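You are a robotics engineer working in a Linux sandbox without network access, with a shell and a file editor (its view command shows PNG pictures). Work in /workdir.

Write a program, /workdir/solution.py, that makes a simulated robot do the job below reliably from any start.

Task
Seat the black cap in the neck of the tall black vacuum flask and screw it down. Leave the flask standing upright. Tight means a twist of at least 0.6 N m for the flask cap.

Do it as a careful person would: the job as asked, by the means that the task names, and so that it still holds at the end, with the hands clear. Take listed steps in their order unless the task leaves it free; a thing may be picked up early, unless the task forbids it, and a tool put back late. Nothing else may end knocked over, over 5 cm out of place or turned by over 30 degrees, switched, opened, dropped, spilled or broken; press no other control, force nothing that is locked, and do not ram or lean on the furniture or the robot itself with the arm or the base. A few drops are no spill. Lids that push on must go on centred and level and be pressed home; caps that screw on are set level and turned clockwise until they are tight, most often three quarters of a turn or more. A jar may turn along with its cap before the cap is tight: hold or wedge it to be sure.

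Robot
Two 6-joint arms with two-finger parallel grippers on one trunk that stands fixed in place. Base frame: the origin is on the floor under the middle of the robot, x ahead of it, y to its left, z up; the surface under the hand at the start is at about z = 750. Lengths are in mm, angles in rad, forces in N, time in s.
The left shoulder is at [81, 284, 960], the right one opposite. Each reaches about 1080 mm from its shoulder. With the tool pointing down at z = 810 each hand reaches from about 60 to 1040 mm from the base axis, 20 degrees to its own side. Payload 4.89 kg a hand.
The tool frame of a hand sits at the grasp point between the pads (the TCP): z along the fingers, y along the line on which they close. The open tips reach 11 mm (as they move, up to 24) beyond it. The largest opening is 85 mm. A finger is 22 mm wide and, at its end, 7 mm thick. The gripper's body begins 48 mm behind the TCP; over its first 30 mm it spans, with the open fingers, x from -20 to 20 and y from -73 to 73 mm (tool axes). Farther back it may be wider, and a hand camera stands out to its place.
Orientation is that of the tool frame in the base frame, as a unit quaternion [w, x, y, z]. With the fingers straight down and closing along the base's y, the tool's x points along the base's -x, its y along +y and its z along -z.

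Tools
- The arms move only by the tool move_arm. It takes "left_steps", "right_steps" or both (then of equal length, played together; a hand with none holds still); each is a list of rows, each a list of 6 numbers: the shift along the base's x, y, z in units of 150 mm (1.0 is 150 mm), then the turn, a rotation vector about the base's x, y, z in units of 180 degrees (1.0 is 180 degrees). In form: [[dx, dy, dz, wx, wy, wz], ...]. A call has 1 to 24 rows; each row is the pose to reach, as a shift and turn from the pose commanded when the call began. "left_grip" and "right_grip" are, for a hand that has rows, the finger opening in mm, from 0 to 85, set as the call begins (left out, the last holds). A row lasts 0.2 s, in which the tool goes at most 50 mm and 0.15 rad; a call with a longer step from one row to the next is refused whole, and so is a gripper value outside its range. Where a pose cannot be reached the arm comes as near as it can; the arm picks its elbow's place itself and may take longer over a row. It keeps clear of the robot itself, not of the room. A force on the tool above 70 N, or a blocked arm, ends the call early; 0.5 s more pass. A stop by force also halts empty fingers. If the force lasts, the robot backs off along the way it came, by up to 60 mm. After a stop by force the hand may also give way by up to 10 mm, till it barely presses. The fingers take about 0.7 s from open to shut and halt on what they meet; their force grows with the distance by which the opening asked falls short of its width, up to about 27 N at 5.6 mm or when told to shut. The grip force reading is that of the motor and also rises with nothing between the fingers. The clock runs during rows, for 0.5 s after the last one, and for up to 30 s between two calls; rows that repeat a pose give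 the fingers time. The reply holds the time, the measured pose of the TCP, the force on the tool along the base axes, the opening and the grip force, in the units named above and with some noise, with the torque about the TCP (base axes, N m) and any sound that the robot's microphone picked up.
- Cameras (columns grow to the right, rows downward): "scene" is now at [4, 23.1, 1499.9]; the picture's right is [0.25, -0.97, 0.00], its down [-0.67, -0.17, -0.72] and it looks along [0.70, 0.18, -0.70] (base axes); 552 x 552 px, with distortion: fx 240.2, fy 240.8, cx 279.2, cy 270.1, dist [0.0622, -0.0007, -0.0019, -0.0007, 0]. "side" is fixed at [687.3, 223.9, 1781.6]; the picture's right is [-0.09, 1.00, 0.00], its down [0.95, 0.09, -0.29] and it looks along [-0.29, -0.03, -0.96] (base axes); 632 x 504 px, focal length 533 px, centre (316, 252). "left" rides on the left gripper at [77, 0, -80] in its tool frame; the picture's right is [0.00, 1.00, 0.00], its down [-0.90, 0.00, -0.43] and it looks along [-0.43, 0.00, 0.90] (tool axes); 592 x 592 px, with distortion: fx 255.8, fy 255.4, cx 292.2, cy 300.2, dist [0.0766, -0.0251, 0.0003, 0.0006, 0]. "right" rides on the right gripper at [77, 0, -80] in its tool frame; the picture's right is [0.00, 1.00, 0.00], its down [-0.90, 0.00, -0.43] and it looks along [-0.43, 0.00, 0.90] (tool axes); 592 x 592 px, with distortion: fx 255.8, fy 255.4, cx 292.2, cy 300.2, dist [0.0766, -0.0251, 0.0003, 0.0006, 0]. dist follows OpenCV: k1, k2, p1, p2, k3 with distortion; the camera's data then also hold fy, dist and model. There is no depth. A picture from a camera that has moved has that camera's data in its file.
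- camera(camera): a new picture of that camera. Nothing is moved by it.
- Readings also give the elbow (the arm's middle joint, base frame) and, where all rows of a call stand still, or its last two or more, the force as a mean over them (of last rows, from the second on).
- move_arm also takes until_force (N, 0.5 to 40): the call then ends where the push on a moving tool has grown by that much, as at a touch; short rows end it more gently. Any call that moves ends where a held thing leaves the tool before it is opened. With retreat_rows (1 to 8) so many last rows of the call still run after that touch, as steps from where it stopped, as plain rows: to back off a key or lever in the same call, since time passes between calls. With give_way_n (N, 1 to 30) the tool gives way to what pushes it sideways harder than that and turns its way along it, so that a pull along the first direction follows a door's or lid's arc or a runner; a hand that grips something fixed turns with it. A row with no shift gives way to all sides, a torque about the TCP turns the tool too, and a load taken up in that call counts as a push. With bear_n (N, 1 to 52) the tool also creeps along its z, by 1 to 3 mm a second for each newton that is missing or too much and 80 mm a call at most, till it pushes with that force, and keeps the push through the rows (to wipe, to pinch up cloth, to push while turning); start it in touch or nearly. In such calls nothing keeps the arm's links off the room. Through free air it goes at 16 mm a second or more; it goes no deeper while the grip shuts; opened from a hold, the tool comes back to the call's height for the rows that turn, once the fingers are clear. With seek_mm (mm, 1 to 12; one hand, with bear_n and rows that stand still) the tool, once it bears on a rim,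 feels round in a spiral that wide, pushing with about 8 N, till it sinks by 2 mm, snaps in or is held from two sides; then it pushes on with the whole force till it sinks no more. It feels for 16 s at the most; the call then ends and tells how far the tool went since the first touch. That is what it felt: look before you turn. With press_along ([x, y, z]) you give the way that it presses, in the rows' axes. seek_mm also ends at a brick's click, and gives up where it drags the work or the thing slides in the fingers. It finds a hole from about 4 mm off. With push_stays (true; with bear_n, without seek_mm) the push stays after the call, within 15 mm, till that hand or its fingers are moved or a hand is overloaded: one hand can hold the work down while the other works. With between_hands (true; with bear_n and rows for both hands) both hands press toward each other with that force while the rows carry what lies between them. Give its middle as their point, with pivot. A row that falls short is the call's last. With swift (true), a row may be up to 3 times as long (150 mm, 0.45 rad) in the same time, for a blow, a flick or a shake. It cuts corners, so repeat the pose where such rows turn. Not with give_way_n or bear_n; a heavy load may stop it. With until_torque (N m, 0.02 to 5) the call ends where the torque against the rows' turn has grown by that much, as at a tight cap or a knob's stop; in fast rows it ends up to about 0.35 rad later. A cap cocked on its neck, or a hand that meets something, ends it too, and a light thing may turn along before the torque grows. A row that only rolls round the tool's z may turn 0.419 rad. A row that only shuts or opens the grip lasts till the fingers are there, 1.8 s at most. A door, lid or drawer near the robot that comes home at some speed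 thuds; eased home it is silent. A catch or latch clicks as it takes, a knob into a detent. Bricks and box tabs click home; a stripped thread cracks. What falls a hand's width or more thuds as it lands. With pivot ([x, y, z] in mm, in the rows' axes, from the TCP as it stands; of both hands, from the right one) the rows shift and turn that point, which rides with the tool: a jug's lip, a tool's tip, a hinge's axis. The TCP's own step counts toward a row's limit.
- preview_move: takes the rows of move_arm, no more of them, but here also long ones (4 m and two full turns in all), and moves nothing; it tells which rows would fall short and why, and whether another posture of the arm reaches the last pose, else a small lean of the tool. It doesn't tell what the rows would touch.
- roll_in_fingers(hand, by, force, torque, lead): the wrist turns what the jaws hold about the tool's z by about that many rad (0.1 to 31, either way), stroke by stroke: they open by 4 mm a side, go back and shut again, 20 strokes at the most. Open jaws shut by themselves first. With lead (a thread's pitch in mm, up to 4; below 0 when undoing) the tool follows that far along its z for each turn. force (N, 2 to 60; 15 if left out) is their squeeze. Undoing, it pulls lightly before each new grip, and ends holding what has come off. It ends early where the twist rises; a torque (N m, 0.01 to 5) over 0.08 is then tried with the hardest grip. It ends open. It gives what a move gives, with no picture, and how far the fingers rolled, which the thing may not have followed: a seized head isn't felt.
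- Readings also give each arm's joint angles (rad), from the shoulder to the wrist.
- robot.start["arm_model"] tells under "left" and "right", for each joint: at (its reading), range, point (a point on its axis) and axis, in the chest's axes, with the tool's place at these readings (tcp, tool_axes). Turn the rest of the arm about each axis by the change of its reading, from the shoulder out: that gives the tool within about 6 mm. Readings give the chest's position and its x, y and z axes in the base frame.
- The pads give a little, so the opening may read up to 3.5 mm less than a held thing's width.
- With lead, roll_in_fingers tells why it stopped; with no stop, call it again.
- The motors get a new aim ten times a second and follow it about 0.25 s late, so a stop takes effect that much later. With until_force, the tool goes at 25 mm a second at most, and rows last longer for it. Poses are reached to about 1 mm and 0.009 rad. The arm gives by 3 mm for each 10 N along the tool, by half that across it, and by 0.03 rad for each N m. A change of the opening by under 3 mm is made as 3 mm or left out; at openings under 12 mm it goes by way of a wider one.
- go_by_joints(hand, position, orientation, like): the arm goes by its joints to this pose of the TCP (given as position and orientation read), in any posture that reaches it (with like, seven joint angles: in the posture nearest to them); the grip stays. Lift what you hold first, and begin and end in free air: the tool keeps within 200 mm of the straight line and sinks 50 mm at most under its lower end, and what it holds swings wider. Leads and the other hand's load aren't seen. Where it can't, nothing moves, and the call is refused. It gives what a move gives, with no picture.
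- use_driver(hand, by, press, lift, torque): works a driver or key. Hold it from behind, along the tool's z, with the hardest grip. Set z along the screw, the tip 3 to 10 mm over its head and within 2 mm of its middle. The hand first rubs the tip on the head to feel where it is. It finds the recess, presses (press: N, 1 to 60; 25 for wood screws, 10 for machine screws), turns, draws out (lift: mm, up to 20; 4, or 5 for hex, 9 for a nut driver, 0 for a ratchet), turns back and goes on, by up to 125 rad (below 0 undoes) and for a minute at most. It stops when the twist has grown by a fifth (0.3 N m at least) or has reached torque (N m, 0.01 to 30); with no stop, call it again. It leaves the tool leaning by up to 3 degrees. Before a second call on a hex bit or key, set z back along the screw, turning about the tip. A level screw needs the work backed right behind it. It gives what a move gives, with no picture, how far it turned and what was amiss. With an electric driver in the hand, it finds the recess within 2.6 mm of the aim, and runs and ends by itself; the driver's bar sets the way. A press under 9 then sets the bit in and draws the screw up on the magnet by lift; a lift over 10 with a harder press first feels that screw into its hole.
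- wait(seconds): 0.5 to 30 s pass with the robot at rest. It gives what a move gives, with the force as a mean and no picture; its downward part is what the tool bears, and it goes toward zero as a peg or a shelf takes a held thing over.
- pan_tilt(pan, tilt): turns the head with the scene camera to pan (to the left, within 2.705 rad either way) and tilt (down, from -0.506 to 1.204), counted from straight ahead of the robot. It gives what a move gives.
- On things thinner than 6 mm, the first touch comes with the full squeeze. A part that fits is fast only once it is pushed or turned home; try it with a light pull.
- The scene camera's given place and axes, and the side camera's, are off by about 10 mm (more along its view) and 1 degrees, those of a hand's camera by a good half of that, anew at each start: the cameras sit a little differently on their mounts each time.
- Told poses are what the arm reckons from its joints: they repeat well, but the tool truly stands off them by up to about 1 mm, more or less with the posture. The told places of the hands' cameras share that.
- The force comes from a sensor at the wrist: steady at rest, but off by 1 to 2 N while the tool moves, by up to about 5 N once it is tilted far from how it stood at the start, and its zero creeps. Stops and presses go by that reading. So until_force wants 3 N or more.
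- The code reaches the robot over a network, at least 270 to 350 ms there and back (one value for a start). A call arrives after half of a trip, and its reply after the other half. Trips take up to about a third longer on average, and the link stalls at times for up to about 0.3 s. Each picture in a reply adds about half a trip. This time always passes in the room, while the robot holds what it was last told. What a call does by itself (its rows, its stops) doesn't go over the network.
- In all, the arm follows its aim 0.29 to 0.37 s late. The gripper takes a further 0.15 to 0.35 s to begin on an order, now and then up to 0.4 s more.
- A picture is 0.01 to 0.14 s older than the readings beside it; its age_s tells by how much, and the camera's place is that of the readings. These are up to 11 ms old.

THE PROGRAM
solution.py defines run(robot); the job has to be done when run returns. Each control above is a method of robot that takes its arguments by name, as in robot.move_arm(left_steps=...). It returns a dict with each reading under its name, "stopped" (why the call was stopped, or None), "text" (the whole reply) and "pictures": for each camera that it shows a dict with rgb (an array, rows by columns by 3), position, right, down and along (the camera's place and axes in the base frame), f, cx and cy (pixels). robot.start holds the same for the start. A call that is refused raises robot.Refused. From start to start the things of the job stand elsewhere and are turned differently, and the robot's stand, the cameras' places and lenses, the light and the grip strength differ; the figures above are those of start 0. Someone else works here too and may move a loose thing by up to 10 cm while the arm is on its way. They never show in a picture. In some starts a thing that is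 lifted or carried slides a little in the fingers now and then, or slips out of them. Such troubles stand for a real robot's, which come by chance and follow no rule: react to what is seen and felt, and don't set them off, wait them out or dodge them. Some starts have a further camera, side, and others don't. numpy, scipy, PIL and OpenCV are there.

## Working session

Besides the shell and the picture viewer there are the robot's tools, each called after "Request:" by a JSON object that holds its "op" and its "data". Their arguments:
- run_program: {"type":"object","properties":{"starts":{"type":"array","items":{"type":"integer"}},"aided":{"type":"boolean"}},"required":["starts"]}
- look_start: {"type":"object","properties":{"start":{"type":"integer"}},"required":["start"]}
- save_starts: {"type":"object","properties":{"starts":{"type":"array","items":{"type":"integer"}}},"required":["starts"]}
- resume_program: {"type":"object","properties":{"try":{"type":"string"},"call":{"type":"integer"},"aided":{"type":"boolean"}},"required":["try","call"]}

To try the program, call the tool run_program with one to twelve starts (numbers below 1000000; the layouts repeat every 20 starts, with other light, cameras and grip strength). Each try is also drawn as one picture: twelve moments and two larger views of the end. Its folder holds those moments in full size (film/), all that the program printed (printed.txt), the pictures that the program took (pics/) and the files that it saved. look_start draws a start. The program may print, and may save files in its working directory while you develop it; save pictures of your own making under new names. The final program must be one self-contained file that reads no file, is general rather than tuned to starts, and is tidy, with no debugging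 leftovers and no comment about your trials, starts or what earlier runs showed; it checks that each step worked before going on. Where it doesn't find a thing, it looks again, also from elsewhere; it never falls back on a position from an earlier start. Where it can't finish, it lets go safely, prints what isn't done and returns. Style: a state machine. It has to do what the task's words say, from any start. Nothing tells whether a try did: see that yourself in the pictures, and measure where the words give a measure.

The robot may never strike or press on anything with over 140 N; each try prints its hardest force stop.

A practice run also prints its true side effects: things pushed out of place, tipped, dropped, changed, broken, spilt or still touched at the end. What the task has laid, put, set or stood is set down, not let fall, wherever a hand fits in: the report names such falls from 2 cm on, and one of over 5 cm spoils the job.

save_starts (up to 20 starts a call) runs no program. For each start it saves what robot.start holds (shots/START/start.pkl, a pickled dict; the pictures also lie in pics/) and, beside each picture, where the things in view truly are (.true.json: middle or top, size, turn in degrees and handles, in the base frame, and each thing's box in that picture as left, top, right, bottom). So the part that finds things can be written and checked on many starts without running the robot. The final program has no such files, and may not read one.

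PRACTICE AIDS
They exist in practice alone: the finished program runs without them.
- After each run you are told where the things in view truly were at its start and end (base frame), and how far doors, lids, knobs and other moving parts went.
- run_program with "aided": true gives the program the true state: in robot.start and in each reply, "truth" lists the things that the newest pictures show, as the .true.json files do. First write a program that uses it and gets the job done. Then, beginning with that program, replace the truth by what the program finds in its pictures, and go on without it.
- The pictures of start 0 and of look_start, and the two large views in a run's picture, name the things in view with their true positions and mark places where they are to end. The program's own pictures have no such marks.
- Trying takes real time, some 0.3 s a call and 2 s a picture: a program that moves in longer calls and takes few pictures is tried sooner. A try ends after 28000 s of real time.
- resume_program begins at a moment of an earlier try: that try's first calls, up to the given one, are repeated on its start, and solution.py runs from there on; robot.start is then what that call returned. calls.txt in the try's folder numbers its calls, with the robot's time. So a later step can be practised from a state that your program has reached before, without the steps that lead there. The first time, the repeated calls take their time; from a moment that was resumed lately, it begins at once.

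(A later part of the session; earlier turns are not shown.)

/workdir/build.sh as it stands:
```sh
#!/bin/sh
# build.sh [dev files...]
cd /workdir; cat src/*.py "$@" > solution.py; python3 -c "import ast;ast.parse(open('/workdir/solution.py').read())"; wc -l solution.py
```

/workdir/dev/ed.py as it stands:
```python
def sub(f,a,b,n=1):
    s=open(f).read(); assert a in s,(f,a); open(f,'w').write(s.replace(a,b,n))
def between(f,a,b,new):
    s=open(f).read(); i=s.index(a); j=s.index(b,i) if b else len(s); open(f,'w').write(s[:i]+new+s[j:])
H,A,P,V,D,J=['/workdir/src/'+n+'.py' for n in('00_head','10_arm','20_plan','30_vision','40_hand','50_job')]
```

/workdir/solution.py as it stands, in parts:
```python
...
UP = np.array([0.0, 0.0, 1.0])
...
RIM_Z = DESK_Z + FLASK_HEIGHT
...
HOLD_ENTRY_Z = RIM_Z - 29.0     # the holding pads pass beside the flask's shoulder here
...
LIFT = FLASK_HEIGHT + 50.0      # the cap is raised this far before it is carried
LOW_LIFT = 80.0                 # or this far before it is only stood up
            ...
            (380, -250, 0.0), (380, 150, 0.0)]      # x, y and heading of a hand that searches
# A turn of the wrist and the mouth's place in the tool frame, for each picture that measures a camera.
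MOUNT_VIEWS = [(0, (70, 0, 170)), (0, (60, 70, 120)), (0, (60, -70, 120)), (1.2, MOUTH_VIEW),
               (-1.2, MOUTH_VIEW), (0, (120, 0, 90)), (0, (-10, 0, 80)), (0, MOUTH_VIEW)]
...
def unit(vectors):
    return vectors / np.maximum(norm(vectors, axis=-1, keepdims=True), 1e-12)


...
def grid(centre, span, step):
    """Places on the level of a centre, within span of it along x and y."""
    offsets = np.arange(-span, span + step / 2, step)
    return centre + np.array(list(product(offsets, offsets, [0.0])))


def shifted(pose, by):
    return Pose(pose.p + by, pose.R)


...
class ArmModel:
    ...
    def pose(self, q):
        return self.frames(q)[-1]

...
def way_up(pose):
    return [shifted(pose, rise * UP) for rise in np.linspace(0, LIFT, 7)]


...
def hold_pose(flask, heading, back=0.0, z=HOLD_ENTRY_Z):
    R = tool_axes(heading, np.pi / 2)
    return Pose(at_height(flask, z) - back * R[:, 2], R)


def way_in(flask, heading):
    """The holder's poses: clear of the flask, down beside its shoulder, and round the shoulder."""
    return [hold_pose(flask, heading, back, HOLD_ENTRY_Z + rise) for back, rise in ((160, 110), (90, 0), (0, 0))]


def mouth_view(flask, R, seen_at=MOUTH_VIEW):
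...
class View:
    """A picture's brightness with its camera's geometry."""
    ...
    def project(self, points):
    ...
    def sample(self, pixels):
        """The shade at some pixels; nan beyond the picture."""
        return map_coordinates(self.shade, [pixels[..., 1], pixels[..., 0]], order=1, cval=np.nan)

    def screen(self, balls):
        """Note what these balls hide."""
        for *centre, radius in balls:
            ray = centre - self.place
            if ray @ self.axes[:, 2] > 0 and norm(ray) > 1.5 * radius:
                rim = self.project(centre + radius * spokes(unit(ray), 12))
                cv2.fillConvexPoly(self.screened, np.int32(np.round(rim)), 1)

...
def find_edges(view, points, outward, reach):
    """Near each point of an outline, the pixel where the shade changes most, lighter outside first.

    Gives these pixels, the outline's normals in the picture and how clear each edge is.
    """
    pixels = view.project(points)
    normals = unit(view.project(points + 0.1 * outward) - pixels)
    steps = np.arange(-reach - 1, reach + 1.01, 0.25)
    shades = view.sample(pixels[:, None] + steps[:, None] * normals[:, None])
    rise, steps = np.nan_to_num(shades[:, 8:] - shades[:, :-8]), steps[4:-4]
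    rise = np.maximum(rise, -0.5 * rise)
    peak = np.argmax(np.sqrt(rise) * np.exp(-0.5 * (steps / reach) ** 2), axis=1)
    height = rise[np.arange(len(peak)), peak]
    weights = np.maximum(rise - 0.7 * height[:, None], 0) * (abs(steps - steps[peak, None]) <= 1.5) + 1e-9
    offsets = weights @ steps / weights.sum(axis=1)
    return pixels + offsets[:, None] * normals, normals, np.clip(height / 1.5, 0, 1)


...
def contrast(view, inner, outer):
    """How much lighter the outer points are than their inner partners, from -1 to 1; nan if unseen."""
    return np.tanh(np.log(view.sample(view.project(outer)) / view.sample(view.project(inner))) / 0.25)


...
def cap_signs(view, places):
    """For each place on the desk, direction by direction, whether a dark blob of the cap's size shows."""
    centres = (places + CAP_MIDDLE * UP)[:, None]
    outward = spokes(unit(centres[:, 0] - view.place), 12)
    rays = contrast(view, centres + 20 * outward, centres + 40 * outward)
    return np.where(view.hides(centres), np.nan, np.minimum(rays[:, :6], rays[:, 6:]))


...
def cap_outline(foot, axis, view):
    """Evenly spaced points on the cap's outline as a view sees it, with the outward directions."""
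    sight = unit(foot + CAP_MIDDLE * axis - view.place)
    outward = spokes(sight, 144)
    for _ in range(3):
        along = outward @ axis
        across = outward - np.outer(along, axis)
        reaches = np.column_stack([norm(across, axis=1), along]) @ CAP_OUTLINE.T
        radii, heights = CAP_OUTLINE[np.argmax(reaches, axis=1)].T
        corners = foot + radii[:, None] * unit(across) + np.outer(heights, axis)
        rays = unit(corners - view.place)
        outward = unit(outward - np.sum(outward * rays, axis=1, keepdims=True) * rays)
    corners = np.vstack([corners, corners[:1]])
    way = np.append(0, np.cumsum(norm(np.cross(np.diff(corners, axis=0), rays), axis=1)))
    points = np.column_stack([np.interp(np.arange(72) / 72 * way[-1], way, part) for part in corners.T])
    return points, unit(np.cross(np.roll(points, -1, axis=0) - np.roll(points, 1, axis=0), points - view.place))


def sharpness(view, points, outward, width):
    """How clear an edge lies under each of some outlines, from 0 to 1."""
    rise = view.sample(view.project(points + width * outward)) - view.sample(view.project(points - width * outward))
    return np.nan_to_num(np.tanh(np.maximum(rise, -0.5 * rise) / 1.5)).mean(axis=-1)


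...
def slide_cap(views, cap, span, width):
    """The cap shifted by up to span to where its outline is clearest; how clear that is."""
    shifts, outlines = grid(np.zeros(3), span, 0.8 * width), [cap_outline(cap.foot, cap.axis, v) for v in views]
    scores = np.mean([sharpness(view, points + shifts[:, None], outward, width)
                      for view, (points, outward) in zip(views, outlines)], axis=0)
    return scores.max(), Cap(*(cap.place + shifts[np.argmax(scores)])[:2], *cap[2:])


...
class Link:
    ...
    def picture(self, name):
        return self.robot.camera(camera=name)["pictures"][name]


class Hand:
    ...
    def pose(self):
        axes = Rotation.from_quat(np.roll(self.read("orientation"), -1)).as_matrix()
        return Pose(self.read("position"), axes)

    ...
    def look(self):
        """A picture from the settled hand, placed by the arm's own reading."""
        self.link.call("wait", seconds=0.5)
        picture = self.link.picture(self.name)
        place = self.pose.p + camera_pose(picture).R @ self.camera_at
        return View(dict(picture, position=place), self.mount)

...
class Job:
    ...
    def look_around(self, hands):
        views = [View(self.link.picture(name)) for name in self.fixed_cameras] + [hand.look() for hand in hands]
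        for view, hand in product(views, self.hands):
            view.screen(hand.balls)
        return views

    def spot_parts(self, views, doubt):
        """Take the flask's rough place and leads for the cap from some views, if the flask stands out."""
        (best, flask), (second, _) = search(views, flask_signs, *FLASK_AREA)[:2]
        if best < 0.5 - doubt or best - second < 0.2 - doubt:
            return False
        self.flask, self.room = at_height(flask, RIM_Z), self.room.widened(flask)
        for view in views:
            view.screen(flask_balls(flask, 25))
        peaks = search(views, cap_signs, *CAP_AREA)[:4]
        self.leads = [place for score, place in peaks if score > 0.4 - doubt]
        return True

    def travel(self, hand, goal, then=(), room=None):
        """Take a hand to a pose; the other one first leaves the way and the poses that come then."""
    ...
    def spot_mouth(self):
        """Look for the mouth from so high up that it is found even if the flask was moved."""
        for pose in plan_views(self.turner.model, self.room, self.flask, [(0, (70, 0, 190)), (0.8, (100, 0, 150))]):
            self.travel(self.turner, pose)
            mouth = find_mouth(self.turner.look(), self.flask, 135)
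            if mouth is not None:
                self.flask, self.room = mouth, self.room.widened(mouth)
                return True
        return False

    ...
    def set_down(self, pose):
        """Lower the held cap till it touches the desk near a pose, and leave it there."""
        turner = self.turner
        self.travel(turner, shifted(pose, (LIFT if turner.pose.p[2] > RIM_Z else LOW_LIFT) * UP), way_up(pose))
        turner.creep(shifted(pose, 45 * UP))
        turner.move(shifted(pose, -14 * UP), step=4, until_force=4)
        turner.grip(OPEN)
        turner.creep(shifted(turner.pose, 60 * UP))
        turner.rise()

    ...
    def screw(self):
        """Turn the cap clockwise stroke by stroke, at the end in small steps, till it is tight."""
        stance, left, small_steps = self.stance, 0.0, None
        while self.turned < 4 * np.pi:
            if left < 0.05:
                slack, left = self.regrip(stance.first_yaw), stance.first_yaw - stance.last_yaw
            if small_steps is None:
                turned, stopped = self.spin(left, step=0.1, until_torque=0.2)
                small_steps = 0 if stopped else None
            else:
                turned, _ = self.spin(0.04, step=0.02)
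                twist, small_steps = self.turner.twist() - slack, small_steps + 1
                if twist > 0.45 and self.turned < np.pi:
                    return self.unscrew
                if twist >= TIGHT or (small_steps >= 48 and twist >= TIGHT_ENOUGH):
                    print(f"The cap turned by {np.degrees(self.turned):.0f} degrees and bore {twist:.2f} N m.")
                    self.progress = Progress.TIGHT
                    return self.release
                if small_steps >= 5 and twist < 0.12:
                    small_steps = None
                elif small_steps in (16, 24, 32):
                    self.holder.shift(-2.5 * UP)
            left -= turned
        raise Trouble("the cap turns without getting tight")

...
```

```bash
cd /workdir && python3 - <<'E'
import sys; sys.path.insert(0,'dev')
from ed import *
sub(P,'''    return [hold_pose(flask, heading, back, HOLD_ENTRY_Z + rise) for back, rise in ((160, 110), (90, 0), (0, 0))]
''','''    return [hold_pose(flask, heading, back, HOLD_ENTRY_Z + rise)
            for back, rise in ((160, 110), (90, 0), (0, 0))]
''')
sub(V,'''    weights = np.maximum(rise - 0.7 * height[:, None], 0) * (abs(steps - steps[peak, None]) <= 1.5) + 1e-9
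''','''    near_peak = abs(steps - steps[peak, None]) <= 1.5
    weights = np.maximum(rise - 0.7 * height[:, None], 0) * near_peak + 1e-9
''')
sub(V,'''"""For each place on the desk, direction by direction, whether a dark blob of the cap's size shows."""''','''"""For each place on the desk, ray by ray, whether a dark blob of the cap's size shows."""''')
sub(V,'''    points = np.column_stack([np.interp(np.arange(72) / 72 * way[-1], way, part) for part in corners.T])
    return points, unit(np.cross(np.roll(points, -1, axis=0) - np.roll(points, 1, axis=0), points - view.place))
''','''    even = np.linspace(0, way[-1], 72, endpoint=False)
    points = np.column_stack([np.interp(even, way, part) for part in corners.T])
    tangents = np.roll(points, -1, axis=0) - np.roll(points, 1, axis=0)
    return points, unit(np.cross(tangents, points - view.place))
''')
sub(V,'''    rise = view.sample(view.project(points + width * outward)) - view.sample(view.project(points - width * outward))
''','''    rise = view.shade_at(points + width * outward) - view.shade_at(points - width * outward)
''')
sub(V,'''    def screen(self, balls):''','''    def shade_at(self, points):
        return self.sample(self.project(points))

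    def screen(self, balls):''')
sub(V,'''np.log(view.sample(view.project(outer)) / view.sample(view.project(inner)))''','''np.log(view.shade_at(outer) / view.shade_at(inner))''')
sub(V,'''    shifts, outlines = grid(np.zeros(3), span, 0.8 * width), [cap_outline(cap.foot, cap.axis, v) for v in views]
''','''    shifts = grid(np.zeros(3), span, 0.8 * width)
    outlines = [cap_outline(cap.foot, cap.axis, view) for view in views]
''')
sub(J,'''        views = [View(self.link.picture(name)) for name in self.fixed_cameras] + [hand.look() for hand in hands]
''','''        views = [View(self.link.picture(name)) for name in self.fixed_cameras]
        views += [hand.look() for hand in hands]
''')
sub(J,'''"""Take the flask's rough place and leads for the cap from some views, if the flask stands out."""''','''"""Note the flask's rough place and leads for the cap, if the flask stands out in the views."""''')
sub(J,'''self.flask, [(0, (70, 0, 190)), (0.8, (100, 0, 150))]):''','''self.flask, SPOT_VIEWS):''')
sub(J,'''        turner = self.turner
        self.travel(turner, shifted(pose, (LIFT if turner.pose.p[2] > RIM_Z else LOW_LIFT) * UP), way_up(pose))
''','''        turner = self.turner
        height = LIFT if turner.pose.p[2] > RIM_Z else LOW_LIFT
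        self.travel(turner, shifted(pose, height * UP), way_up(pose))
''')
sub(J,'''print(f"The cap turned by {np.degrees(self.turned):.0f} degrees and bore {twist:.2f} N m.")''','''print(f"The cap bore {twist:.2f} N m after {np.degrees(self.turned):.0f} degrees.")''')
sub(H,'''# A turn of the wrist and the mouth's place in the tool frame, for each picture that measures a camera.
''','''# Views of the mouth, each a turn of the wrist and the mouth's place in the tool frame:
# to find it, to measure how a hand's camera sits, and to check the finished job.
SPOT_VIEWS = [(0, (70, 0, 190)), (0.8, (100, 0, 150))]
''')
E
./build.sh; python3 dev/lint.py; awk 'length>100{print FILENAME": "FNR" ("length") "$0}' src/*.py; sed -n 18,66p solution.py
```

```text
1373 solution.py
undefined []
attrs? {'y', '_replace', 'left', 'x', 'right', 'tilt', 'p', 'far', 'obstacles', 'azimuth'}
unused ['run']
long []
src/20_plan.py: 86 (101)             effort += 0.2 * (abs(lean) + abs(last_lean) + (hand.mount is None)) - min(free, 30) / 100
src/20_plan.py: 146 (102)     """Reachable poses for views of the mouth, each wished as a turn and a place in the tool frame."""
src/30_vision.py: 18 (103)         self.shade = np.sqrt(cv2.GaussianBlur(np.float32(picture["rgb"]), (0, 0), 0.7).max(axis=2) + 4)
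src/30_vision.py: 99 (103)     """How much lighter the outer points are than their inner partners, from -1 to 1; nan if unseen."""
src/30_vision.py: 128 (103)     """The places on the desk that the views together speak for most, best first, with their scores."""
src/30_vision.py: 160 (102)     place = at_height(fit_outline([view], lambda trial, _: mouth_outline(trial), place[:2])[0], RIM_Z)
src/30_vision.py: 165 (103)     """How a hand camera truly sits and where the mouth is, from views of it; None if they disagree."""
src/30_vision.py: 235 (104)     """The cap with some of its numbers adjusted to the edges in the views; how clear its outline is."""
src/30_vision.py: 240 (103)     numbers, _ = fit_outline(views, outline, [getattr(cap, name) for name in free], reaches=(2.5, 1.5))
src/30_vision.py: 258 (101)     """The cap near a place on the desk, at rest in any way or else leaning on something; or None."""
src/30_vision.py: 265 (103)         free = ("x", "y") if cap.level else ("x", "y", "azimuth") if tilt in CAP_RESTS else Cap._fields
src/30_vision.py: 276 (102)     from_above = sharpness(view, points + grid(np.zeros(3), 8, 1)[:, None], outward, 1.2).max() > 0.42
src/50_job.py: 35 (103)         """Note the flask's rough place and leads for the cap, if the flask stands out in the views."""
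src/50_job.py: 47 (101)         """Take a hand to a pose; the other one first leaves the way and the poses that come then."""
src/50_job.py: 132 (103)         """Turn the gripped cap clockwise along its thread; gives how far, and the reason of a stop."""
src/50_job.py: 163 (104)         """Empty the hands and take them clear; a cap that is not on the flask goes back on the desk."""
src/50_job.py: 239 (104)         A cap that has rolled away may lie against something, so the hands try to keep on its near side.
src/50_job.py: 288 (101)         self.stance, on_neck = stance, neck_pose(self.flask, stance.seat_yaw, self.lean, -SEAT_DEPTH)
src/50_job.py: 364 (103)                     print(f"The cap bore {twist:.2f} N m after {np.degrees(self.turned):.0f} degrees.")
src/50_job.py: 404 (104)         return {Progress.LOOSE: self.survey, Progress.TIGHT: self.check}.get(self.progress, self.retake)

DESK_Z = 750.0
UP = np.array([0.0, 0.0, 1.0])
CHANCE = np.random.default_rng(0)

# The two parts as outlines of revolution: (radius, height above their foot).
FLASK_OUTLINE = np.array([(44, 0), (44, 229), (40.7, 251), (31, 265), (26, 269), (26, 295)], float)
CAP_OUTLINE = np.array([(31.2, 0), (31.2, 23.5), (26.6, 31.8), (11, 45.3)])
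CAP_RESTS = np.radians([0, 90, 139, 180])       # upright, on its side, on its dome, upside down
TIPPING = np.radians(44)                        # from a smaller tilt the cap falls upright
FLASK_HEIGHT = 295.0
MOUTH_RADIUS = 21.6
CAP_WIDTH = 62.0
CAP_MIDDLE = 23.0
RIM_Z = DESK_Z + FLASK_HEIGHT
SEAT_DEPTH = 17.5       # the cap sinks this far over the neck before the thread bears
THREAD_LEAD = 4.0

GRIP_HEIGHT = 26.0      # TCP above the held cap's lower edge
SKIRT_HEIGHT = 18.0     # the same along the axis of a cap that has tipped over
HOLD_ENTRY_Z = RIM_Z - 29.0     # the holding pads pass beside the flask's shoulder here
HOLD_Z = RIM_Z - 41.0           # and close on it here
LIFT = FLASK_HEIGHT + 50.0      # the cap is raised this far before it is carried
LOW_LIFT = 80.0                 # or this far before it is only stood up
TRAVEL_Z = DESK_Z + GRIP_HEIGHT + LIFT
SWINGS = np.radians(np.arange(-150, 151, 10))           # of the wrist, for taking the cap
LEANS = np.radians([35, 18, -6, -23, -41, -62, -66])    # of the fingers, for standing it up
MOUTH_VIEW = (50, 0, 75)        # in the tool frame: seen from near, past the held cap
CAMERA_AT = (77, 0, -80)        # in the tool frame
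OPEN = 85.0
TIGHT = 0.8             # the twist aimed at; the task asks for 0.6
TIGHT_ENOUGH = 0.7      # where the flask turns in the holding fingers before that
MAX_VISITS = 40         # of any one state
MAX_BUMPS = 2           # moves ended by a blocked arm or the robot's force limit
MAX_SWEEPS = 3          # in a row, without finding both parts

FLASK_AREA = (740, -50), 460    # the middle and half the side of the square that is searched
CAP_AREA = (830, 30), 528       # wider, as the cap can roll
LOOKOUTS = [(520, -150, 0.0), (520, 150, 0.0), (640, -250, 0.6), (640, 200, -0.6),
            (380, -250, 0.0), (380, 150, 0.0)]      # x, y and heading of a hand that searches
# Views of the mouth, each a turn of the wrist and the mouth's place in the tool frame:
# to find it, to measure how a hand's camera sits, and to check the finished job.
SPOT_VIEWS = [(0, (70, 0, 190)), (0.8, (100, 0, 150))]
MOUNT_VIEWS = [(0, (70, 0, 170)), (0, (60, 70, 120)), (0, (60, -70, 120)), (1.2, MOUTH_VIEW),
               (-1.2, MOUTH_VIEW), (0, (120, 0, 90)), (0, (-10, 0, 80)), (0, MOUTH_VIEW)]
CHECK_VIEWS = [(0, (130, 0, 150)), (0, (90, 70, 190)), (0, (90, -70, 190))]

Pose = namedtuple("Pose", "p R")
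```

```bash
cd /workdir && sed -i "s/^TODO=\[.*\]; RNG/TODO=['seat60','lose','hold','unscrew','screw']; RNG/" dev/inject.py && ./build.sh dev/harness.py dev/inject.py
```

```text
1467 solution.py
```

Request:
{"op": "run_program", "data": {"starts": [189,187,179,176], "aided": true}}

```text
start 189: the program ran to its end; ended at 449 s after 249 calls; force stops 3, the hardest at 71 N; side effects: flask/cap is still touched; picture: runs/036_start189/film.png
truly, at the start (base frame, mm): vacuum flask middle [525.0, -8.0, 897.0], turned 62.0 degrees
truly, at the end (base frame, mm): vacuum flask middle [509.0, -8.0, 897.0], turned 63.0 degrees; flask cap middle [536.0, -14.0, 1121.0], turned -167.0 degrees
inject seat60
inject lose
seat: lost
inject hold
hold: hold fault
recover: the holding hand does not come free
recover: the holding hand does not come free
recover: the holding hand does not come free
recover: the holding hand does not come free
letting go: the holding hand does not come free
Not done: the cap sits on the flask but is not tight.
surv pinp cali insp assi gras aim seat aim aim reco reta aim seat hold reco reco reco reco reco give 448.7 va [509.0, -8.0, 897.0] y63.0 t0 cap [536.0, -14.0, 1121.0] y-167.0 t14

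start 187: the program ran to its end; ended at 935 s after 464 calls; force stops 0; side effects: none; picture: runs/036_start187/film.png
truly, at the start (base frame, mm): vacuum flask middle [609.0, 55.0, 897.0], turned 20.0 degrees
truly, at the end (base frame, mm): vacuum flask middle [608.0, 54.0, 897.0], turned 2.0 degrees; flask cap middle [608.0, 54.0, 1046.0], turned 35.0 degrees
inject seat60
inject lose
seat: lost
inject hold
hold: hold fault
inject unscrew
unscrew: the cap jammed on the neck
inject screw
screw: screw fault
The cap bore 0.90 N m after 368 degrees.
Done: the cap is screwed tight and the flask stands upright.
surv pinp cali insp assi gras aim seat aim aim reco reta aim seat hold reco reta hold unsc reco reta surv swee pinp insp assi gras aim seat hold reco reta hold scre rele chec 934.0 va [608.0, 54.0, 897.0] y2.0 t0 cap [608.0, 54.0, 1046.0] y35.0 t0

start 179: the program ran to its end; ended at 1327 s after 681 calls; force stops 2, the hardest at 72 N; side effects: flask/cap is still touched; picture: runs/036_start179/film.png
truly, at the start (base frame, mm): vacuum flask middle [553.0, -147.0, 897.0], turned -27.0 degrees
truly, at the end (base frame, mm): vacuum flask middle [556.0, -147.0, 897.0], turned -27.0 degrees; flask cap middle [560.0, -147.0, 1086.0], turned -68.0 degrees; wide lead plug middle [600.0, -419.0, 754.0], turned 90.0 degrees
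grasp: the left hand was stopped in row 9 (left hand): the held thing left the tool
transfer: the left hand was stopped in row 18 (left hand): the held thing left the tool
inject seat60
aim: the hands find no room at the flask
recover: the left hand was stopped in row 19 (left hand): the held thing left the tool
aim: the right hand was stopped in row 8 (right hand): the held thing left the tool
inject lose
seat: lost
inject hold
hold: hold fault
recover: the holding hand does not come free
inject unscrew
unscrew: the holding hand does not come free
recover: the holding hand does not come free
recover: the holding hand does not come free
letting go: the holding hand does not come free
Not done: the cap sits on the flask but is not tight.
surv pinp cali insp assi gras reco surv pinp insp swee pinp insp swee pinp insp assi tran insp assi tran reco surv pinp insp assi tran insp assi gras aim seat aim reco reco reta surv pinp insp assi pinp cali insp assi gras aim reco surv pinp insp assi gras aim reco reta aim seat hold reco reco reta hold unsc reco reco reco give 1326.3 va [556.0, -147.0, 897.0] y-27.0 t0 cap [560.0, -147.0, 1086.0] y-68.0 t10

start 176: the program ran to its end; ended at 1477 s after 740 calls; force stops 0; side effects: flask/cap tipped; picture: runs/036_start176/film.png
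truly, at the start (base frame, mm): vacuum flask middle [778.0, -189.0, 897.0], turned 80.0 degrees
truly, at the end (base frame, mm): vacuum flask middle [778.0, -189.0, 897.0], turned 80.0 degrees; large notepad middle [500.0, 740.0, 1236.0], turned 174.0 degrees
truly, parts that move: laptop lid turns from 0 (shut) to 115 (open) degrees: 115.5 at the start, 115.5 to 115.5 on the way, 115.5 at the end
inject seat60
inject lose
seat: lost
inject hold
hold: hold fault
inject unscrew
unscrew: the cap jammed on the neck
aim: the right hand was stopped in row 7 (right hand): the held thing left the tool
transfer: the right hand was stopped in row 4 (right hand): the held thing left the tool
transfer: the right hand was stopped in row 7 (right hand): the held thing left the tool
grasp: the right hand was stopped in row 9 (right hand): the held thing left the tool
The flask and its cap were not both found on the desk.
Not done: the cap is neither seated on the flask nor screwed down.
surv pinp cali insp assi gras aim seat aim aim reco reta aim seat hold reco reta hold unsc reco reta surv swee pinp insp assi gras aim reco surv swee pinp insp assi tran reco surv swee pinp insp assi tran reco surv swee pinp insp assi gras reco surv swee pinp insp swee pinp insp swee pinp insp swee give 1476.5 va [778.0, -189.0, 897.0] y80.0 t0 cap [383.0, 289.0, 773.0] y20.0 t180
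```

```bash
cd /workdir; n=$(grep -n "STATE hold" runs/036_start189/log.txt | head -1 | cut -d: -f1); sed -n "$((n-10)),$((n+62))p" runs/036_start189/log.txt | cut -c1-190
```

```text
STATE seat va [526.0, -8.0, 897.0] y62.0 t0 cap [525.0, 42.0, 1116.0] y-166.0 t0
   209.6 move l n4 [526.0, -9.1, 1100.7] w61.6 g35.9 F[0.5, -0.5, -1.3] T[0.07, 0.06, 0.0] 
   212.2 move l n8 [525.7, -8.4, 1077.2] w61.6 g35.5 F[0.7, -0.2, -0.3] T[0.03, 0.09, 0.01] 
   213.9 move l n3 [525.9, -8.5, 1075.7] w61.6 g35.2 F[0.6, -0.7, -0.2] T[0.1, 0.07, 0.0] 
   215.6 move l n3 [525.9, -8.6, 1075.5] w61.6 g35.4 F[0.2, -0.3, -0.5] T[0.04, 0.03, 0.0] 
   217.3 move l n3 [524.9, -8.7, 1075.3] w61.6 g36.0 F[0.4, -0.5, -0.2] T[0.09, 0.05, 0.0] 
   218.8 wait l n0 [524.9, -8.7, 1075.3] w61.6 g35.3 F[0.6, -0.5, -0.1] T[0.07, 0.07, 0.0] 
   222.3 move l n16 [525.6, -8.7, 1053.8] w61.6 g35.7 F[0.6, -1.0, 0.0] T[0.08, 0.13, 0.01] STOP stopped in row 13 (left hand): the force on the tool changed
   223.7 move l n2 [525.6, -8.8, 1053.8] w61.6 g35.7 F[0.3, -1.2, 2.1] T[0.11, 0.1, 0.0] 
  cpu 0.0 flask [ 525.37   -8.36 1045.  ] cap [649.97 119.84   0.     0.  ] leads [(650, 118)] off [ -0.23   0.34 -25.65] lean 0.0 left [  29.1    89.61   89.61 -150.39] turned 0.0
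STATE hold va [526.0, -9.0, 897.0] y62.0 t0 cap [526.0, -9.0, 1050.0] y-166.0 t0
   231.0 move r n20 [385.7, -86.3, 1126.6] w85.3 g0.2 F[0.7, -0.2, -6.7] T[0.56, -0.91, 0.15] 
   232.2 move r n1 [385.7, -86.4, 1126.5] w85.3 g0.1 F[0.9, -0.3, -6.9] T[0.58, -0.95, 0.18] 
   238.6 move r n8 [446.6, -51.6, 1015.2] w85.3 g0.0 F[1.0, -0.6, -6.5] T[0.53, -0.92, 0.22] 
   240.2 move r n3 [446.5, -52.7, 1016.3] w85.3 g0.0 F[0.9, -0.3, -6.3] T[0.52, -0.87, 0.17] 
   241.8 move r n3 [446.7, -51.5, 1016.2] w85.3 g0.1 F[0.6, -0.2, -6.7] T[0.55, -0.93, 0.15] 
   243.4 move r n3 [446.4, -52.7, 1016.4] w85.3 g0.0 F[0.6, -0.3, -6.5] T[0.55, -0.91, 0.16] 
   248.2 move r n6 [526.0, -8.0, 1015.5] w85.3 g0.1 F[0.5, -0.6, -6.9] T[0.55, -0.96, 0.18] 
   250.2 move r n5 [525.6, -8.3, 1004.1] w85.3 g0.7 F[1.1, -1.2, -5.8] T[0.51, -0.89, 0.2] 
   252.6 move r n1 [525.6, -8.6, 1004.1] w84.5 g34.9 F[1.2, -1.5, -6.3] T[0.54, -0.87, 0.27] 
   254.7 move r n5 [525.3, -8.6, 1004.1] w84.5 g35.3 F[2.1, -2.4, 14.8] T[0.71, -0.86, -0.13] 
  cpu 2.4 flask [ 525.37   -8.36 1045.  ] cap [649.97 119.84   0.     0.  ] leads [(650, 118)] off [ -0.23   0.34 -25.65] lean 0.0 left [  29.1    89.61   89.61 -150.39] turned 0.0
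INJECT hold
STATE recover va [526.0, -9.0, 897.0] y62.0 t0 cap [526.0, -9.0, 1050.0] y-166.0 t0
   256.5 move l n4 [525.3, -8.6, 1053.7] w61.6 g36.0 F[0.4, 0.2, 14.6] T[0.16, 0.17, -0.03] 
   258.7 move r n1 [525.0, -8.9, 1004.2] w85.3 g0.2 F[0.8, -0.4, -6.6] T[0.56, -0.91, 0.19] 
   260.3 move r n3 [525.0, -8.6, 1000.7] w85.6 g0.3 F[1.7, -1.3, -3.9] T[0.51, -0.93, 0.24] 
   261.9 move r n3 [524.6, -8.7, 1003.9] w85.3 g0.1 F[0.9, -0.2, -6.6] T[0.55, -0.93, 0.16] 
   263.6 move r n3 [525.3, -8.9, 1008.0] w85.3 g0.1 F[0.9, -0.6, -7.0] T[0.57, -0.97, 0.21] 
   265.1 move r n3 [525.1, -8.9, 1012.4] w85.3 g0.0 F[0.8, -0.4, -6.8] T[0.57, -0.95, 0.18] 
   266.6 wait l n0 [525.4, -8.7, 1053.7] w61.6 g35.5 F[-0.5, -0.1, 14.9] T[0.14, 0.04, 0.01] 
   268.2 move r n3 [524.6, -8.7, 1015.6] w85.3 g0.0 F[1.0, -0.4, -7.1] T[0.58, -0.97, 0.18] 
   269.6 wait l n0 [525.4, -8.7, 1053.6] w61.6 g36.1 F[-0.1, -0.4, 14.8] T[0.17, 0.08, 0.01] 
   271.3 move r n3 [525.1, -8.7, 1020.3] w85.3 g0.1 F[0.7, -0.5, -6.5] T[0.55, -0.9, 0.18] 
   272.7 wait l n0 [525.5, -8.7, 1053.6] w61.6 g35.5 F[-0.4, -0.2, 15.1] T[0.17, 0.06, 0.03] 
   274.4 move r n3 [524.9, -8.7, 1023.6] w85.3 g0.1 F[0.6, -0.4, -6.8] T[0.56, -0.94, 0.15] 
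   275.8 wait l n0 [525.5, -8.7, 1053.6] w61.6 g35.2 F[-0.9, 0.3, 15.4] T[0.15, 0.09, 0.03] 
   277.5 move r n3 [525.4, -8.8, 1028.0] w85.3 g0.2 F[0.9, -0.7, -6.6] T[0.56, -0.92, 0.22] 
   278.9 wait l n0 [525.5, -8.7, 1053.6] w61.6 g35.7 F[-1.0, 0.3, 15.1] T[0.14, 0.03, 0.02] 
   280.5 move r n3 [525.0, -8.6, 1032.4] w85.3 g0.0 F[1.1, -0.7, -6.7] T[0.55, -0.93, 0.22] 
   281.9 wait l n0 [525.5, -8.7, 1053.6] w61.6 g35.9 F[-0.8, -0.1, 15.3] T[0.19, 0.05, 0.03] 
   283.5 move r n3 [524.7, -8.6, 1035.6] w85.3 g0.1 F[0.7, -1.1, -7.2] T[0.6, -1.0, 0.24] 
   284.9 wait l n0 [525.5, -8.7, 1053.5] w61.6 g35.7 F[-0.8, 0.3, 15.0] T[0.12, 0.05, 0.02] 
   286.4 move r n3 [524.9, -8.5, 1040.2] w85.3 g0.0 F[0.7, -0.8, -6.8] T[0.57, -0.94, 0.22] 
   287.9 wait l n0 [525.6, -8.7, 1053.5] w61.6 g35.2 F[-0.7, 0.1, 14.9] T[0.15, 0.06, 0.02] 
   289.5 move r n3 [524.7, -8.4, 1044.3] w85.3 g0.0 F[1.2, -0.6, -6.5] T[0.55, -0.89, 0.23] 
   291.0 wait l n0 [525.6, -8.7, 1053.5] w61.6 g35.6 F[-0.8, 0.3, 14.9] T[0.12, 0.04, 0.02] 
TROUBLE the holding hand does not come free
  cpu 0.1 flask [ 525.37   -8.36 1045.  ] cap [649.97 119.84   0.     0.  ] leads [(650, 118)] off [ -0.23   0.34 -25.65] lean 0.0 left [  29.1    89.61   89.61 -150.39] turned 0.0
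STATE recover va [526.0, -9.0, 897.0] y62.0 t0 cap [526.0, -9.0, 1050.0] y-166.0 t0
   292.8 move l n4 [525.6, -8.8, 1053.4] w61.6 g36.2 F[-1.9, 0.9, 28.0] T[0.22, 0.14, 0.0] 
   294.1 move r n1 [524.5, -8.3, 1044.4] w85.3 g0.0 F[0.8, -0.4, -6.6] T[0.55, -0.92, 0.17] 
   295.8 move r n3 [524.4, -8.3, 1048.3] w85.3 g0.1 F[0.9, -0.6, -6.9] T[0.57, -0.96, 0.2] 
   297.3 wait l n0 [525.7, -8.8, 1053.4] w61.6 g35.9 F[-1.4, 0.6, 27.5] T[0.19, 0.17, 0.01] 
   298.9 move r n3 [524.9, -8.3, 1052.7] w85.3 g0.1 F[1.0, -0.9, -6.3] T[0.52, -0.88, 0.26] 
   300.3 wait l n0 [525.7, -8.8, 1053.4] w61.6 g35.2 F[-1.4, 0.6, 27.6] T[0.17, 0.15, 0.02] 
   301.9 move r n3 [525.1, -8.3, 1056.6] w85.3 g0.0 F[1.0, -0.7, -7.0] T[0.59, -0.97, 0.21] 
   303.4 wait l n0 [525.7, -8.9, 1053.4] w61.6 g35.0 F[-1.2, 0.5, 27.4] T[0.15, 0.18, 0.03] 
   305.1 move r n3 [524.7, -7.9, 1060.1] w85.3 g0.2 F[1.2, -0.7, -6.8] T[0.57, -0.94, 0.22] 
   306.5 wait l n0 [525.7, -8.9, 1053.3] w61.6 g36.2 F[-1.1, 0.3, 27.5] T[0.17, 0.19, 0.04] 
   308.2 move r n3 [525.2, -8.1, 1063.1] w85.3 g0.1 F[0.9, -0.7, -15.0] T[0.52, -1.44, 0.2] 
   309.6 wait l n0 [525.9, -8.9, 1053.3] w61.6 g35.5 F[-1.5, 0.2, 28.2] T[0.23, 0.29, 0.03] 
   311.1 move r n3 [525.0, -8.3, 1065.1] w85.3 g0.0 F[1.8, -1.0, -26.4] T[0.49, -2.07, 0.21] 
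   312.5 wait l n0 [526.4, -9.3, 1053.7] w61.6 g35.5 F[1.4, -0.6, 27.9] T[0.27, 0.67, 0.02] 
   314.1 move r n3 [525.2, -8.2, 1067.5] w85.3 g0.1 F[-0.8, -0.3, -34.4] T[0.43, -2.6, 0.17] 
   315.5 wait l n0 [526.7, -9.2, 1054.1] w61.6 g36.0 F[4.3, -0.8, 31.1] T[0.34, 1.54, 0.07] 
   317.1 move r n3 [524.8, -8.2, 1070.3] w85.3 g0.6 F[-2.2, 0.9, -39.0] T[0.31, -2.82, 0.07] 
   318.5 wait l n0 [526.2, -9.1, 1054.6] w61.6 g35.4 F[1.3, -1.2, 30.4] T[0.11, 1.08, -0.03] 
   320.1 move r n3 [524.6, -8.3, 1073.7] w85.3 g0.5 F[-1.6, 0.6, -43.3] T[0.3, -3.07, 0.16] 
   321.6 wait l n0 [525.7, -8.9, 1056.3] w61.6 g36.4 F[2.8, -1.3, 35.3] T[0.41, 2.24, 0.01] 
   323.2 move r n3 [524.9, -8.4, 1076.2] w85.3 g0.4 F[-1.7, -0.1, -47.3] T[0.2, -3.25, 0.23] 
   324.6 wait l n0 [525.5, -9.0, 1058.3] w61.6 g36.1 F[2.7, -1.2, 39.9] T[0.47, 2.47, -0.02] 
   326.2 move r n3 [525.2, -8.5, 1079.1] w85.6 g0.4 F[-1.3, -0.5, -52.4] T[0.17, -3.56, 0.26] 
```

```bash
cd /workdir && n=$(grep -n "STATE hold" runs/036_start179/log.txt | head -1 | cut -d: -f1); sed -n "$((n-4)),$((n+48))p" runs/036_start179/log.txt | cut -c1-170; echo; echo NORMAL; n=$(grep -n "STATE release" runs/029_start170/log.txt | head -1 | cut -d: -f1); sed -n "$((n-2)),$((n+22))p" runs/029_start170/log.txt | cut -c1-150
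```

```text
   967.8 wait r n0 [555.4, -148.2, 1076.2] w62.0 g41.9 F[-0.1, 0.2, -0.1] T[-0.03, -0.03, -0.02] 
   971.2 move r n16 [554.8, -148.3, 1053.7] w62.0 g41.2 F[0.5, 0.2, 1.0] T[-0.06, 0.1, -0.02] STOP stopped in row 13 (right hand): the force on the tool change
   972.6 move r n2 [554.9, -148.3, 1053.7] w62.0 g41.5 F[0.6, 0.5, 2.9] T[-0.08, 0.1, -0.02] 
  cpu 0.0 flask [ 554.13 -147.52 1045.  ] cap [ 779.55 -475.28    0.      0.  ] leads [(778, -475)] off [ -0.67   0.78 -26.03] lean 0.24434609527920614 right [ -38.77  13
STATE hold va [555.0, -148.0, 897.0] y-28.0 t0 cap [555.0, -148.0, 1050.0] y-106.0 t0
   978.7 move l n24 [552.5, -23.4, 1404.1] w85.2 g0.0 F[4.7, 3.3, -7.0] T[-0.15, -1.12, -0.69] 
   981.7 move l n10 [429.3, -47.3, 1126.6] w85.2 g0.1 F[3.4, 2.8, -7.0] T[-0.58, -0.84, -0.65] 
   982.9 move l n1 [429.3, -47.3, 1126.7] w85.2 g0.1 F[3.4, 2.6, -7.1] T[-0.59, -0.86, -0.63] 
   989.3 move l n8 [484.1, -91.3, 1015.3] w85.2 g0.1 F[3.0, 2.9, -7.1] T[-0.6, -0.85, -0.62] 
   990.8 move l n3 [484.2, -91.3, 1016.2] w85.2 g0.0 F[3.0, 2.8, -7.3] T[-0.61, -0.86, -0.64] 
   995.6 move l n6 [554.1, -147.3, 1015.9] w85.2 g0.1 F[2.9, 2.9, -7.2] T[-0.61, -0.85, -0.62] 
   997.6 move l n5 [554.1, -147.0, 1003.7] w85.2 g0.1 F[3.6, 3.4, -6.9] T[-0.61, -0.89, -0.62] 
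   999.1 move l n1 [554.0, -146.7, 1003.7] w84.8 g42.3 F[3.3, 4.2, -7.1] T[-0.6, -0.85, -0.62] 
  1001.1 move l n5 [553.9, -146.5, 1003.7] w84.8 g41.8 F[3.8, 5.6, 9.8] T[-0.58, -0.81, -0.66] 
  cpu 0.3 flask [ 554.13 -147.52 1045.  ] cap [ 779.55 -475.28    0.      0.  ] leads [(778, -475)] off [ -0.67   0.78 -26.03] lean 0.24434609527920614 right [ -38.77  13
INJECT hold
STATE recover va [555.0, -148.0, 897.0] y-28.0 t0 cap [555.0, -148.0, 1050.0] y-106.0 t0
  1002.9 move r n4 [555.1, -148.2, 1053.6] w62.0 g41.4 F[1.1, 0.4, 15.5] T[-0.24, 0.33, -0.02] 
  1005.5 move l n1 [553.9, -146.3, 1003.8] w85.2 g0.1 F[3.4, 2.5, -7.2] T[-0.6, -0.86, -0.63] 
  1007.1 move l n3 [554.3, -146.7, 1001.4] w85.5 g0.3 F[5.8, 5.1, -3.3] T[-0.5, -0.93, -0.62] 
  1008.6 move l n3 [554.5, -147.1, 1002.8] w85.2 g0.2 F[5.6, 5.4, -8.0] T[-0.61, -0.89, -0.63] 
  1010.3 move l n3 [553.4, -147.2, 1007.9] w85.2 g0.2 F[5.0, 3.7, -7.7] T[-0.61, -0.89, -0.61] 
  1011.8 move l n3 [553.2, -147.3, 1012.2] w85.2 g0.0 F[3.2, 2.3, -7.6] T[-0.63, -0.9, -0.59] 
  1013.2 wait r n0 [555.3, -148.1, 1053.5] w62.0 g41.1 F[0.0, 0.7, 16.6] T[-0.15, 0.23, -0.06] 
  1014.8 move l n3 [553.7, -147.5, 1016.4] w85.2 g0.0 F[3.0, 2.4, -7.6] T[-0.65, -0.9, -0.6] 
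  1016.1 wait r n0 [555.2, -148.1, 1053.5] w62.0 g41.7 F[-0.2, 0.9, 17.5] T[-0.19, 0.31, -0.09] 
  1017.7 move l n3 [553.1, -147.3, 1019.6] w85.2 g0.1 F[2.9, 2.6, -7.5] T[-0.63, -0.89, -0.61] 
  1019.0 wait r n0 [555.2, -148.1, 1053.5] w62.0 g42.5 F[-0.4, 0.5, 17.7] T[-0.18, 0.26, -0.1] 
  1020.6 move l n3 [553.8, -147.8, 1024.2] w85.2 g0.0 F[3.1, 2.4, -7.4] T[-0.62, -0.89, -0.61] 
  1022.0 wait r n0 [555.2, -148.1, 1053.5] w61.6 g41.4 F[-0.1, 1.0, 17.3] T[-0.18, 0.22, -0.08] 
  1023.6 move l n3 [553.3, -147.4, 1028.0] w85.2 g0.0 F[3.2, 2.6, -7.7] T[-0.64, -0.9, -0.63] 
  1024.9 wait r n0 [555.2, -148.1, 1053.5] w61.6 g42.1 F[-0.1, 1.0, 17.4] T[-0.23, 0.29, -0.06] 
  1026.5 move l n3 [553.6, -147.0, 1031.2] w85.5 g0.1 F[5.2, 4.5, -10.6] T[-0.64, -0.8, -0.64] 
  1027.8 wait r n0 [555.0, -148.5, 1053.6] w61.6 g41.6 F[-1.3, -0.3, 17.7] T[-0.16, 0.23, -0.04] 
  1029.4 move l n3 [554.0, -147.0, 1031.6] w85.5 g0.0 F[3.8, 4.6, -27.2] T[-0.61, -0.83, -0.55] 
  1030.7 wait r n0 [555.8, -148.0, 1054.8] w61.6 g41.2 F[-0.9, -1.9, 20.1] T[-0.06, 0.11, -0.06] 
  1032.3 move l n3 [554.3, -147.0, 1034.3] w85.5 g1.0 F[5.6, 4.7, -31.8] T[-0.58, -0.88, -0.63] 
  1033.6 wait r n0 [555.8, -148.2, 1056.2] w61.6 g40.7 F[-2.4, -2.3, 23.4] T[-0.02, 0.08, -0.07] 
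  1035.2 move l n3 [554.5, -147.3, 1036.8] w86.1 g0.7 F[6.1, 5.2, -36.9] T[-0.61, -0.87, -0.68] 
  1036.5 wait r n0 [556.0, -148.2, 1058.3] w61.6 g40.6 F[-2.5, -2.2, 28.5] T[-0.05, 0.18, -0.07] 
TROUBLE the holding hand does not come free
  cpu 0.1 flask [ 554.13 -147.52 1045.  ] cap [ 779.55 -475.28    0.      0.  ] leads [(778, -475)] off [ -0.67   0.78 -26.03] lean 0.24434609527920614 right [ -38.77  13
STATE recover va [556.0, -148.0, 897.0] y-27.0 t0 cap [556.0, -148.0, 1055.0] y-105.0 t1
  1038.3 move r n4 [556.0, -148.5, 1055.0] w61.6 g40.9 F[-2.1, -1.5, 36.8] T[-0.11, 0.13, -0.06] 
  1039.5 move l n1 [554.5, -147.1, 1033.6] w86.1 g0.9 F[6.0, 5.0, -43.2] T[-0.55, -0.85, -0.62] 
  1041.1 move l n3 [554.9, -147.2, 1035.3] w86.1 g1.2 F[6.1, 4.8, -48.0] T[-0.57, -0.92, -0.61] 
  1042.4 wait r n0 [556.3, -148.7, 1057.0] w61.6 g41.3 F[-2.8, -2.5, 40.6] T[-0.04, 0.08, -0.07] 
  1044.0 move l n3 [555.1, -147.6, 1037.3] w86.1 g1.4 F[5.7, 5.2, -52.3] T[-0.57, -0.87, -0.61] 
  1045.3 wait r n0 [556.6, -148.7, 1058.9] w61.6 g41.5 F[-2.4, -2.9, 44.8] T[-0.03, 0.16, -0.05] 
  1046.9 move l n3 [555.5, -147.6, 1039.2] w86.1 g1.3 F[5.2, 5.3, -56.2] T[-0.56, -0.89, -0.55] 
  1048.3 wait r n0 [557.2, -148.7, 1060.9] w61.6 g41.6 F[-2.3, -2.8, 48.5] T[-0.11, 0.15, -0.05] 
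  1049.9 move l n3 [555.5, -147.6, 1041.4] w86.1 g1.3 F[5.6, 5.2, -61.0] T[-0.56, -0.9, -0.55] 
  1051.3 wait r n0 [557.2, -148.6, 1062.8] w61.6 g40.5 F[-2.3, -2.9, 53.3] T[-0.06, 0.23, -0.04] 

NORMAL
   310.2 wait l n0 [608.5, 3.1, 1050.2] w61.6 g39.1 F[0.3, -0.6, -0.3] T[-0.02, -0.02, 0.83] 
  cpu 0.3 flask [ 608.34    3.91 1045.  ] cap [600.21 120.07   0.     0.  ] leads [(599, 119)] off [ -0.16   0.11 -25.66] lean 0.0 left [  26.53   94.
STATE release va [608.0, 3.0, 897.0] y154.0 t0 cap [608.0, 3.0, 1046.0] y-135.0 t0
   312.1 move l n4 [608.5, 3.0, 1050.2] w61.6 g39.6 F[-0.5, -0.2, 11.4] T[0.1, 0.13, 0.81] 
   314.4 move r n1 [607.8, 3.3, 1005.8] w85.0 g0.2 F[4.7, -0.3, 2.8] T[-0.17, 0.19, 0.39] 
   316.1 move r n3 [607.9, 4.0, 1007.5] w85.0 g0.1 F[5.0, -0.4, 2.2] T[-0.13, 0.1, 0.44] 
   317.9 move r n3 [608.4, 3.7, 1011.2] w85.0 g0.1 F[4.7, -0.1, 1.9] T[-0.1, 0.09, 0.38] 
   319.3 wait l n0 [608.4, 2.9, 1050.2] w61.6 g39.4 F[-0.4, 0.5, 11.7] T[-0.06, 0.18, 0.04] 
   321.2 move r n4 [607.6, 3.7, 1015.8] w85.0 g0.1 F[4.9, -0.2, 2.2] T[-0.12, 0.12, 0.39] 
   326.1 move r n6 [528.2, -35.9, 1015.9] w85.0 g0.0 F[5.3, -0.4, 2.2] T[-0.12, 0.14, 0.44] 
   328.5 move r n6 [464.9, -68.5, 1125.7] w85.0 g0.0 F[4.5, 0.2, 2.1] T[-0.12, 0.1, 0.31] 
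   330.3 move l n4 [608.3, 2.8, 1050.3] w61.6 g38.8 F[0.3, 0.4, -0.2] T[-0.1, 0.04, -0.05] 
   332.0 move l n1 [608.4, 2.8, 1050.3] w85.0 g0.1 F[0.2, 0.3, -0.3] T[-0.07, 0.04, -0.01] 
   335.5 move l n4 [608.3, 3.2, 1105.2] w85.0 g0.0 F[0.7, -0.2, -0.8] T[0.01, 0.09, -0.03] 
   337.1 move l n3 [608.1, 3.5, 1121.0] w85.0 g0.0 F[-0.1, 0.4, -0.1] T[-0.09, -0.02, -0.02] 
  cpu 0.1 flask [ 608.34    3.91 1045.  ] cap [600.21 120.07   0.     0.  ] leads [(599, 119)] off [ -0.16   0.11 -25.66] lean 0.0 left [  26.53   94.
STATE check va [608.0, 3.0, 897.0] y153.0 t0 cap [608.0, 3.0, 1046.0] y-135.0 t0
   339.4 move l n6 [694.7, -37.9, 1218.6] w85.0 g0.1 F[0.1, 0.6, -0.7] T[-0.13, 0.01, -0.02] 
   340.8 wait l n0 [694.7, -37.9, 1218.6] w85.0 g0.1 F[-0.1, 0.7, -0.6] T[-0.15, -0.01, -0.03] 
  pic 22 left va [608.0, 3.0, 897.0] y153.0 t0 cap [608.0, 3.0, 1046.0] y-135.0 t0
   343.5 move l n5 [621.5, -80.7, 1249.9] w85.0 g0.1 F[0.2, 0.1, -0.7] T[-0.06, 0.01, -0.02] 
   345.0 wait l n0 [621.7, -80.7, 1249.8] w85.0 g0.0 F[0.0, 0.6, -0.7] T[-0.12, -0.01, -0.03] 
  pic 23 left va [608.0, 3.0, 897.0] y153.0 t0 cap [608.0, 3.0, 1046.0] y-135.0 t0
   347.9 move l n6 [682.4, 45.5, 1249.4] w85.0 g0.0 F[0.0, 0.4, -0.1] T[-0.1, -0.01, -0.03] 
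   349.3 wait l n0 [682.4, 45.4, 1249.3] w85.0 g0.1 F[0.2, 0.2, -0.3] T[-0.07, 0.01, -0.02] 
```

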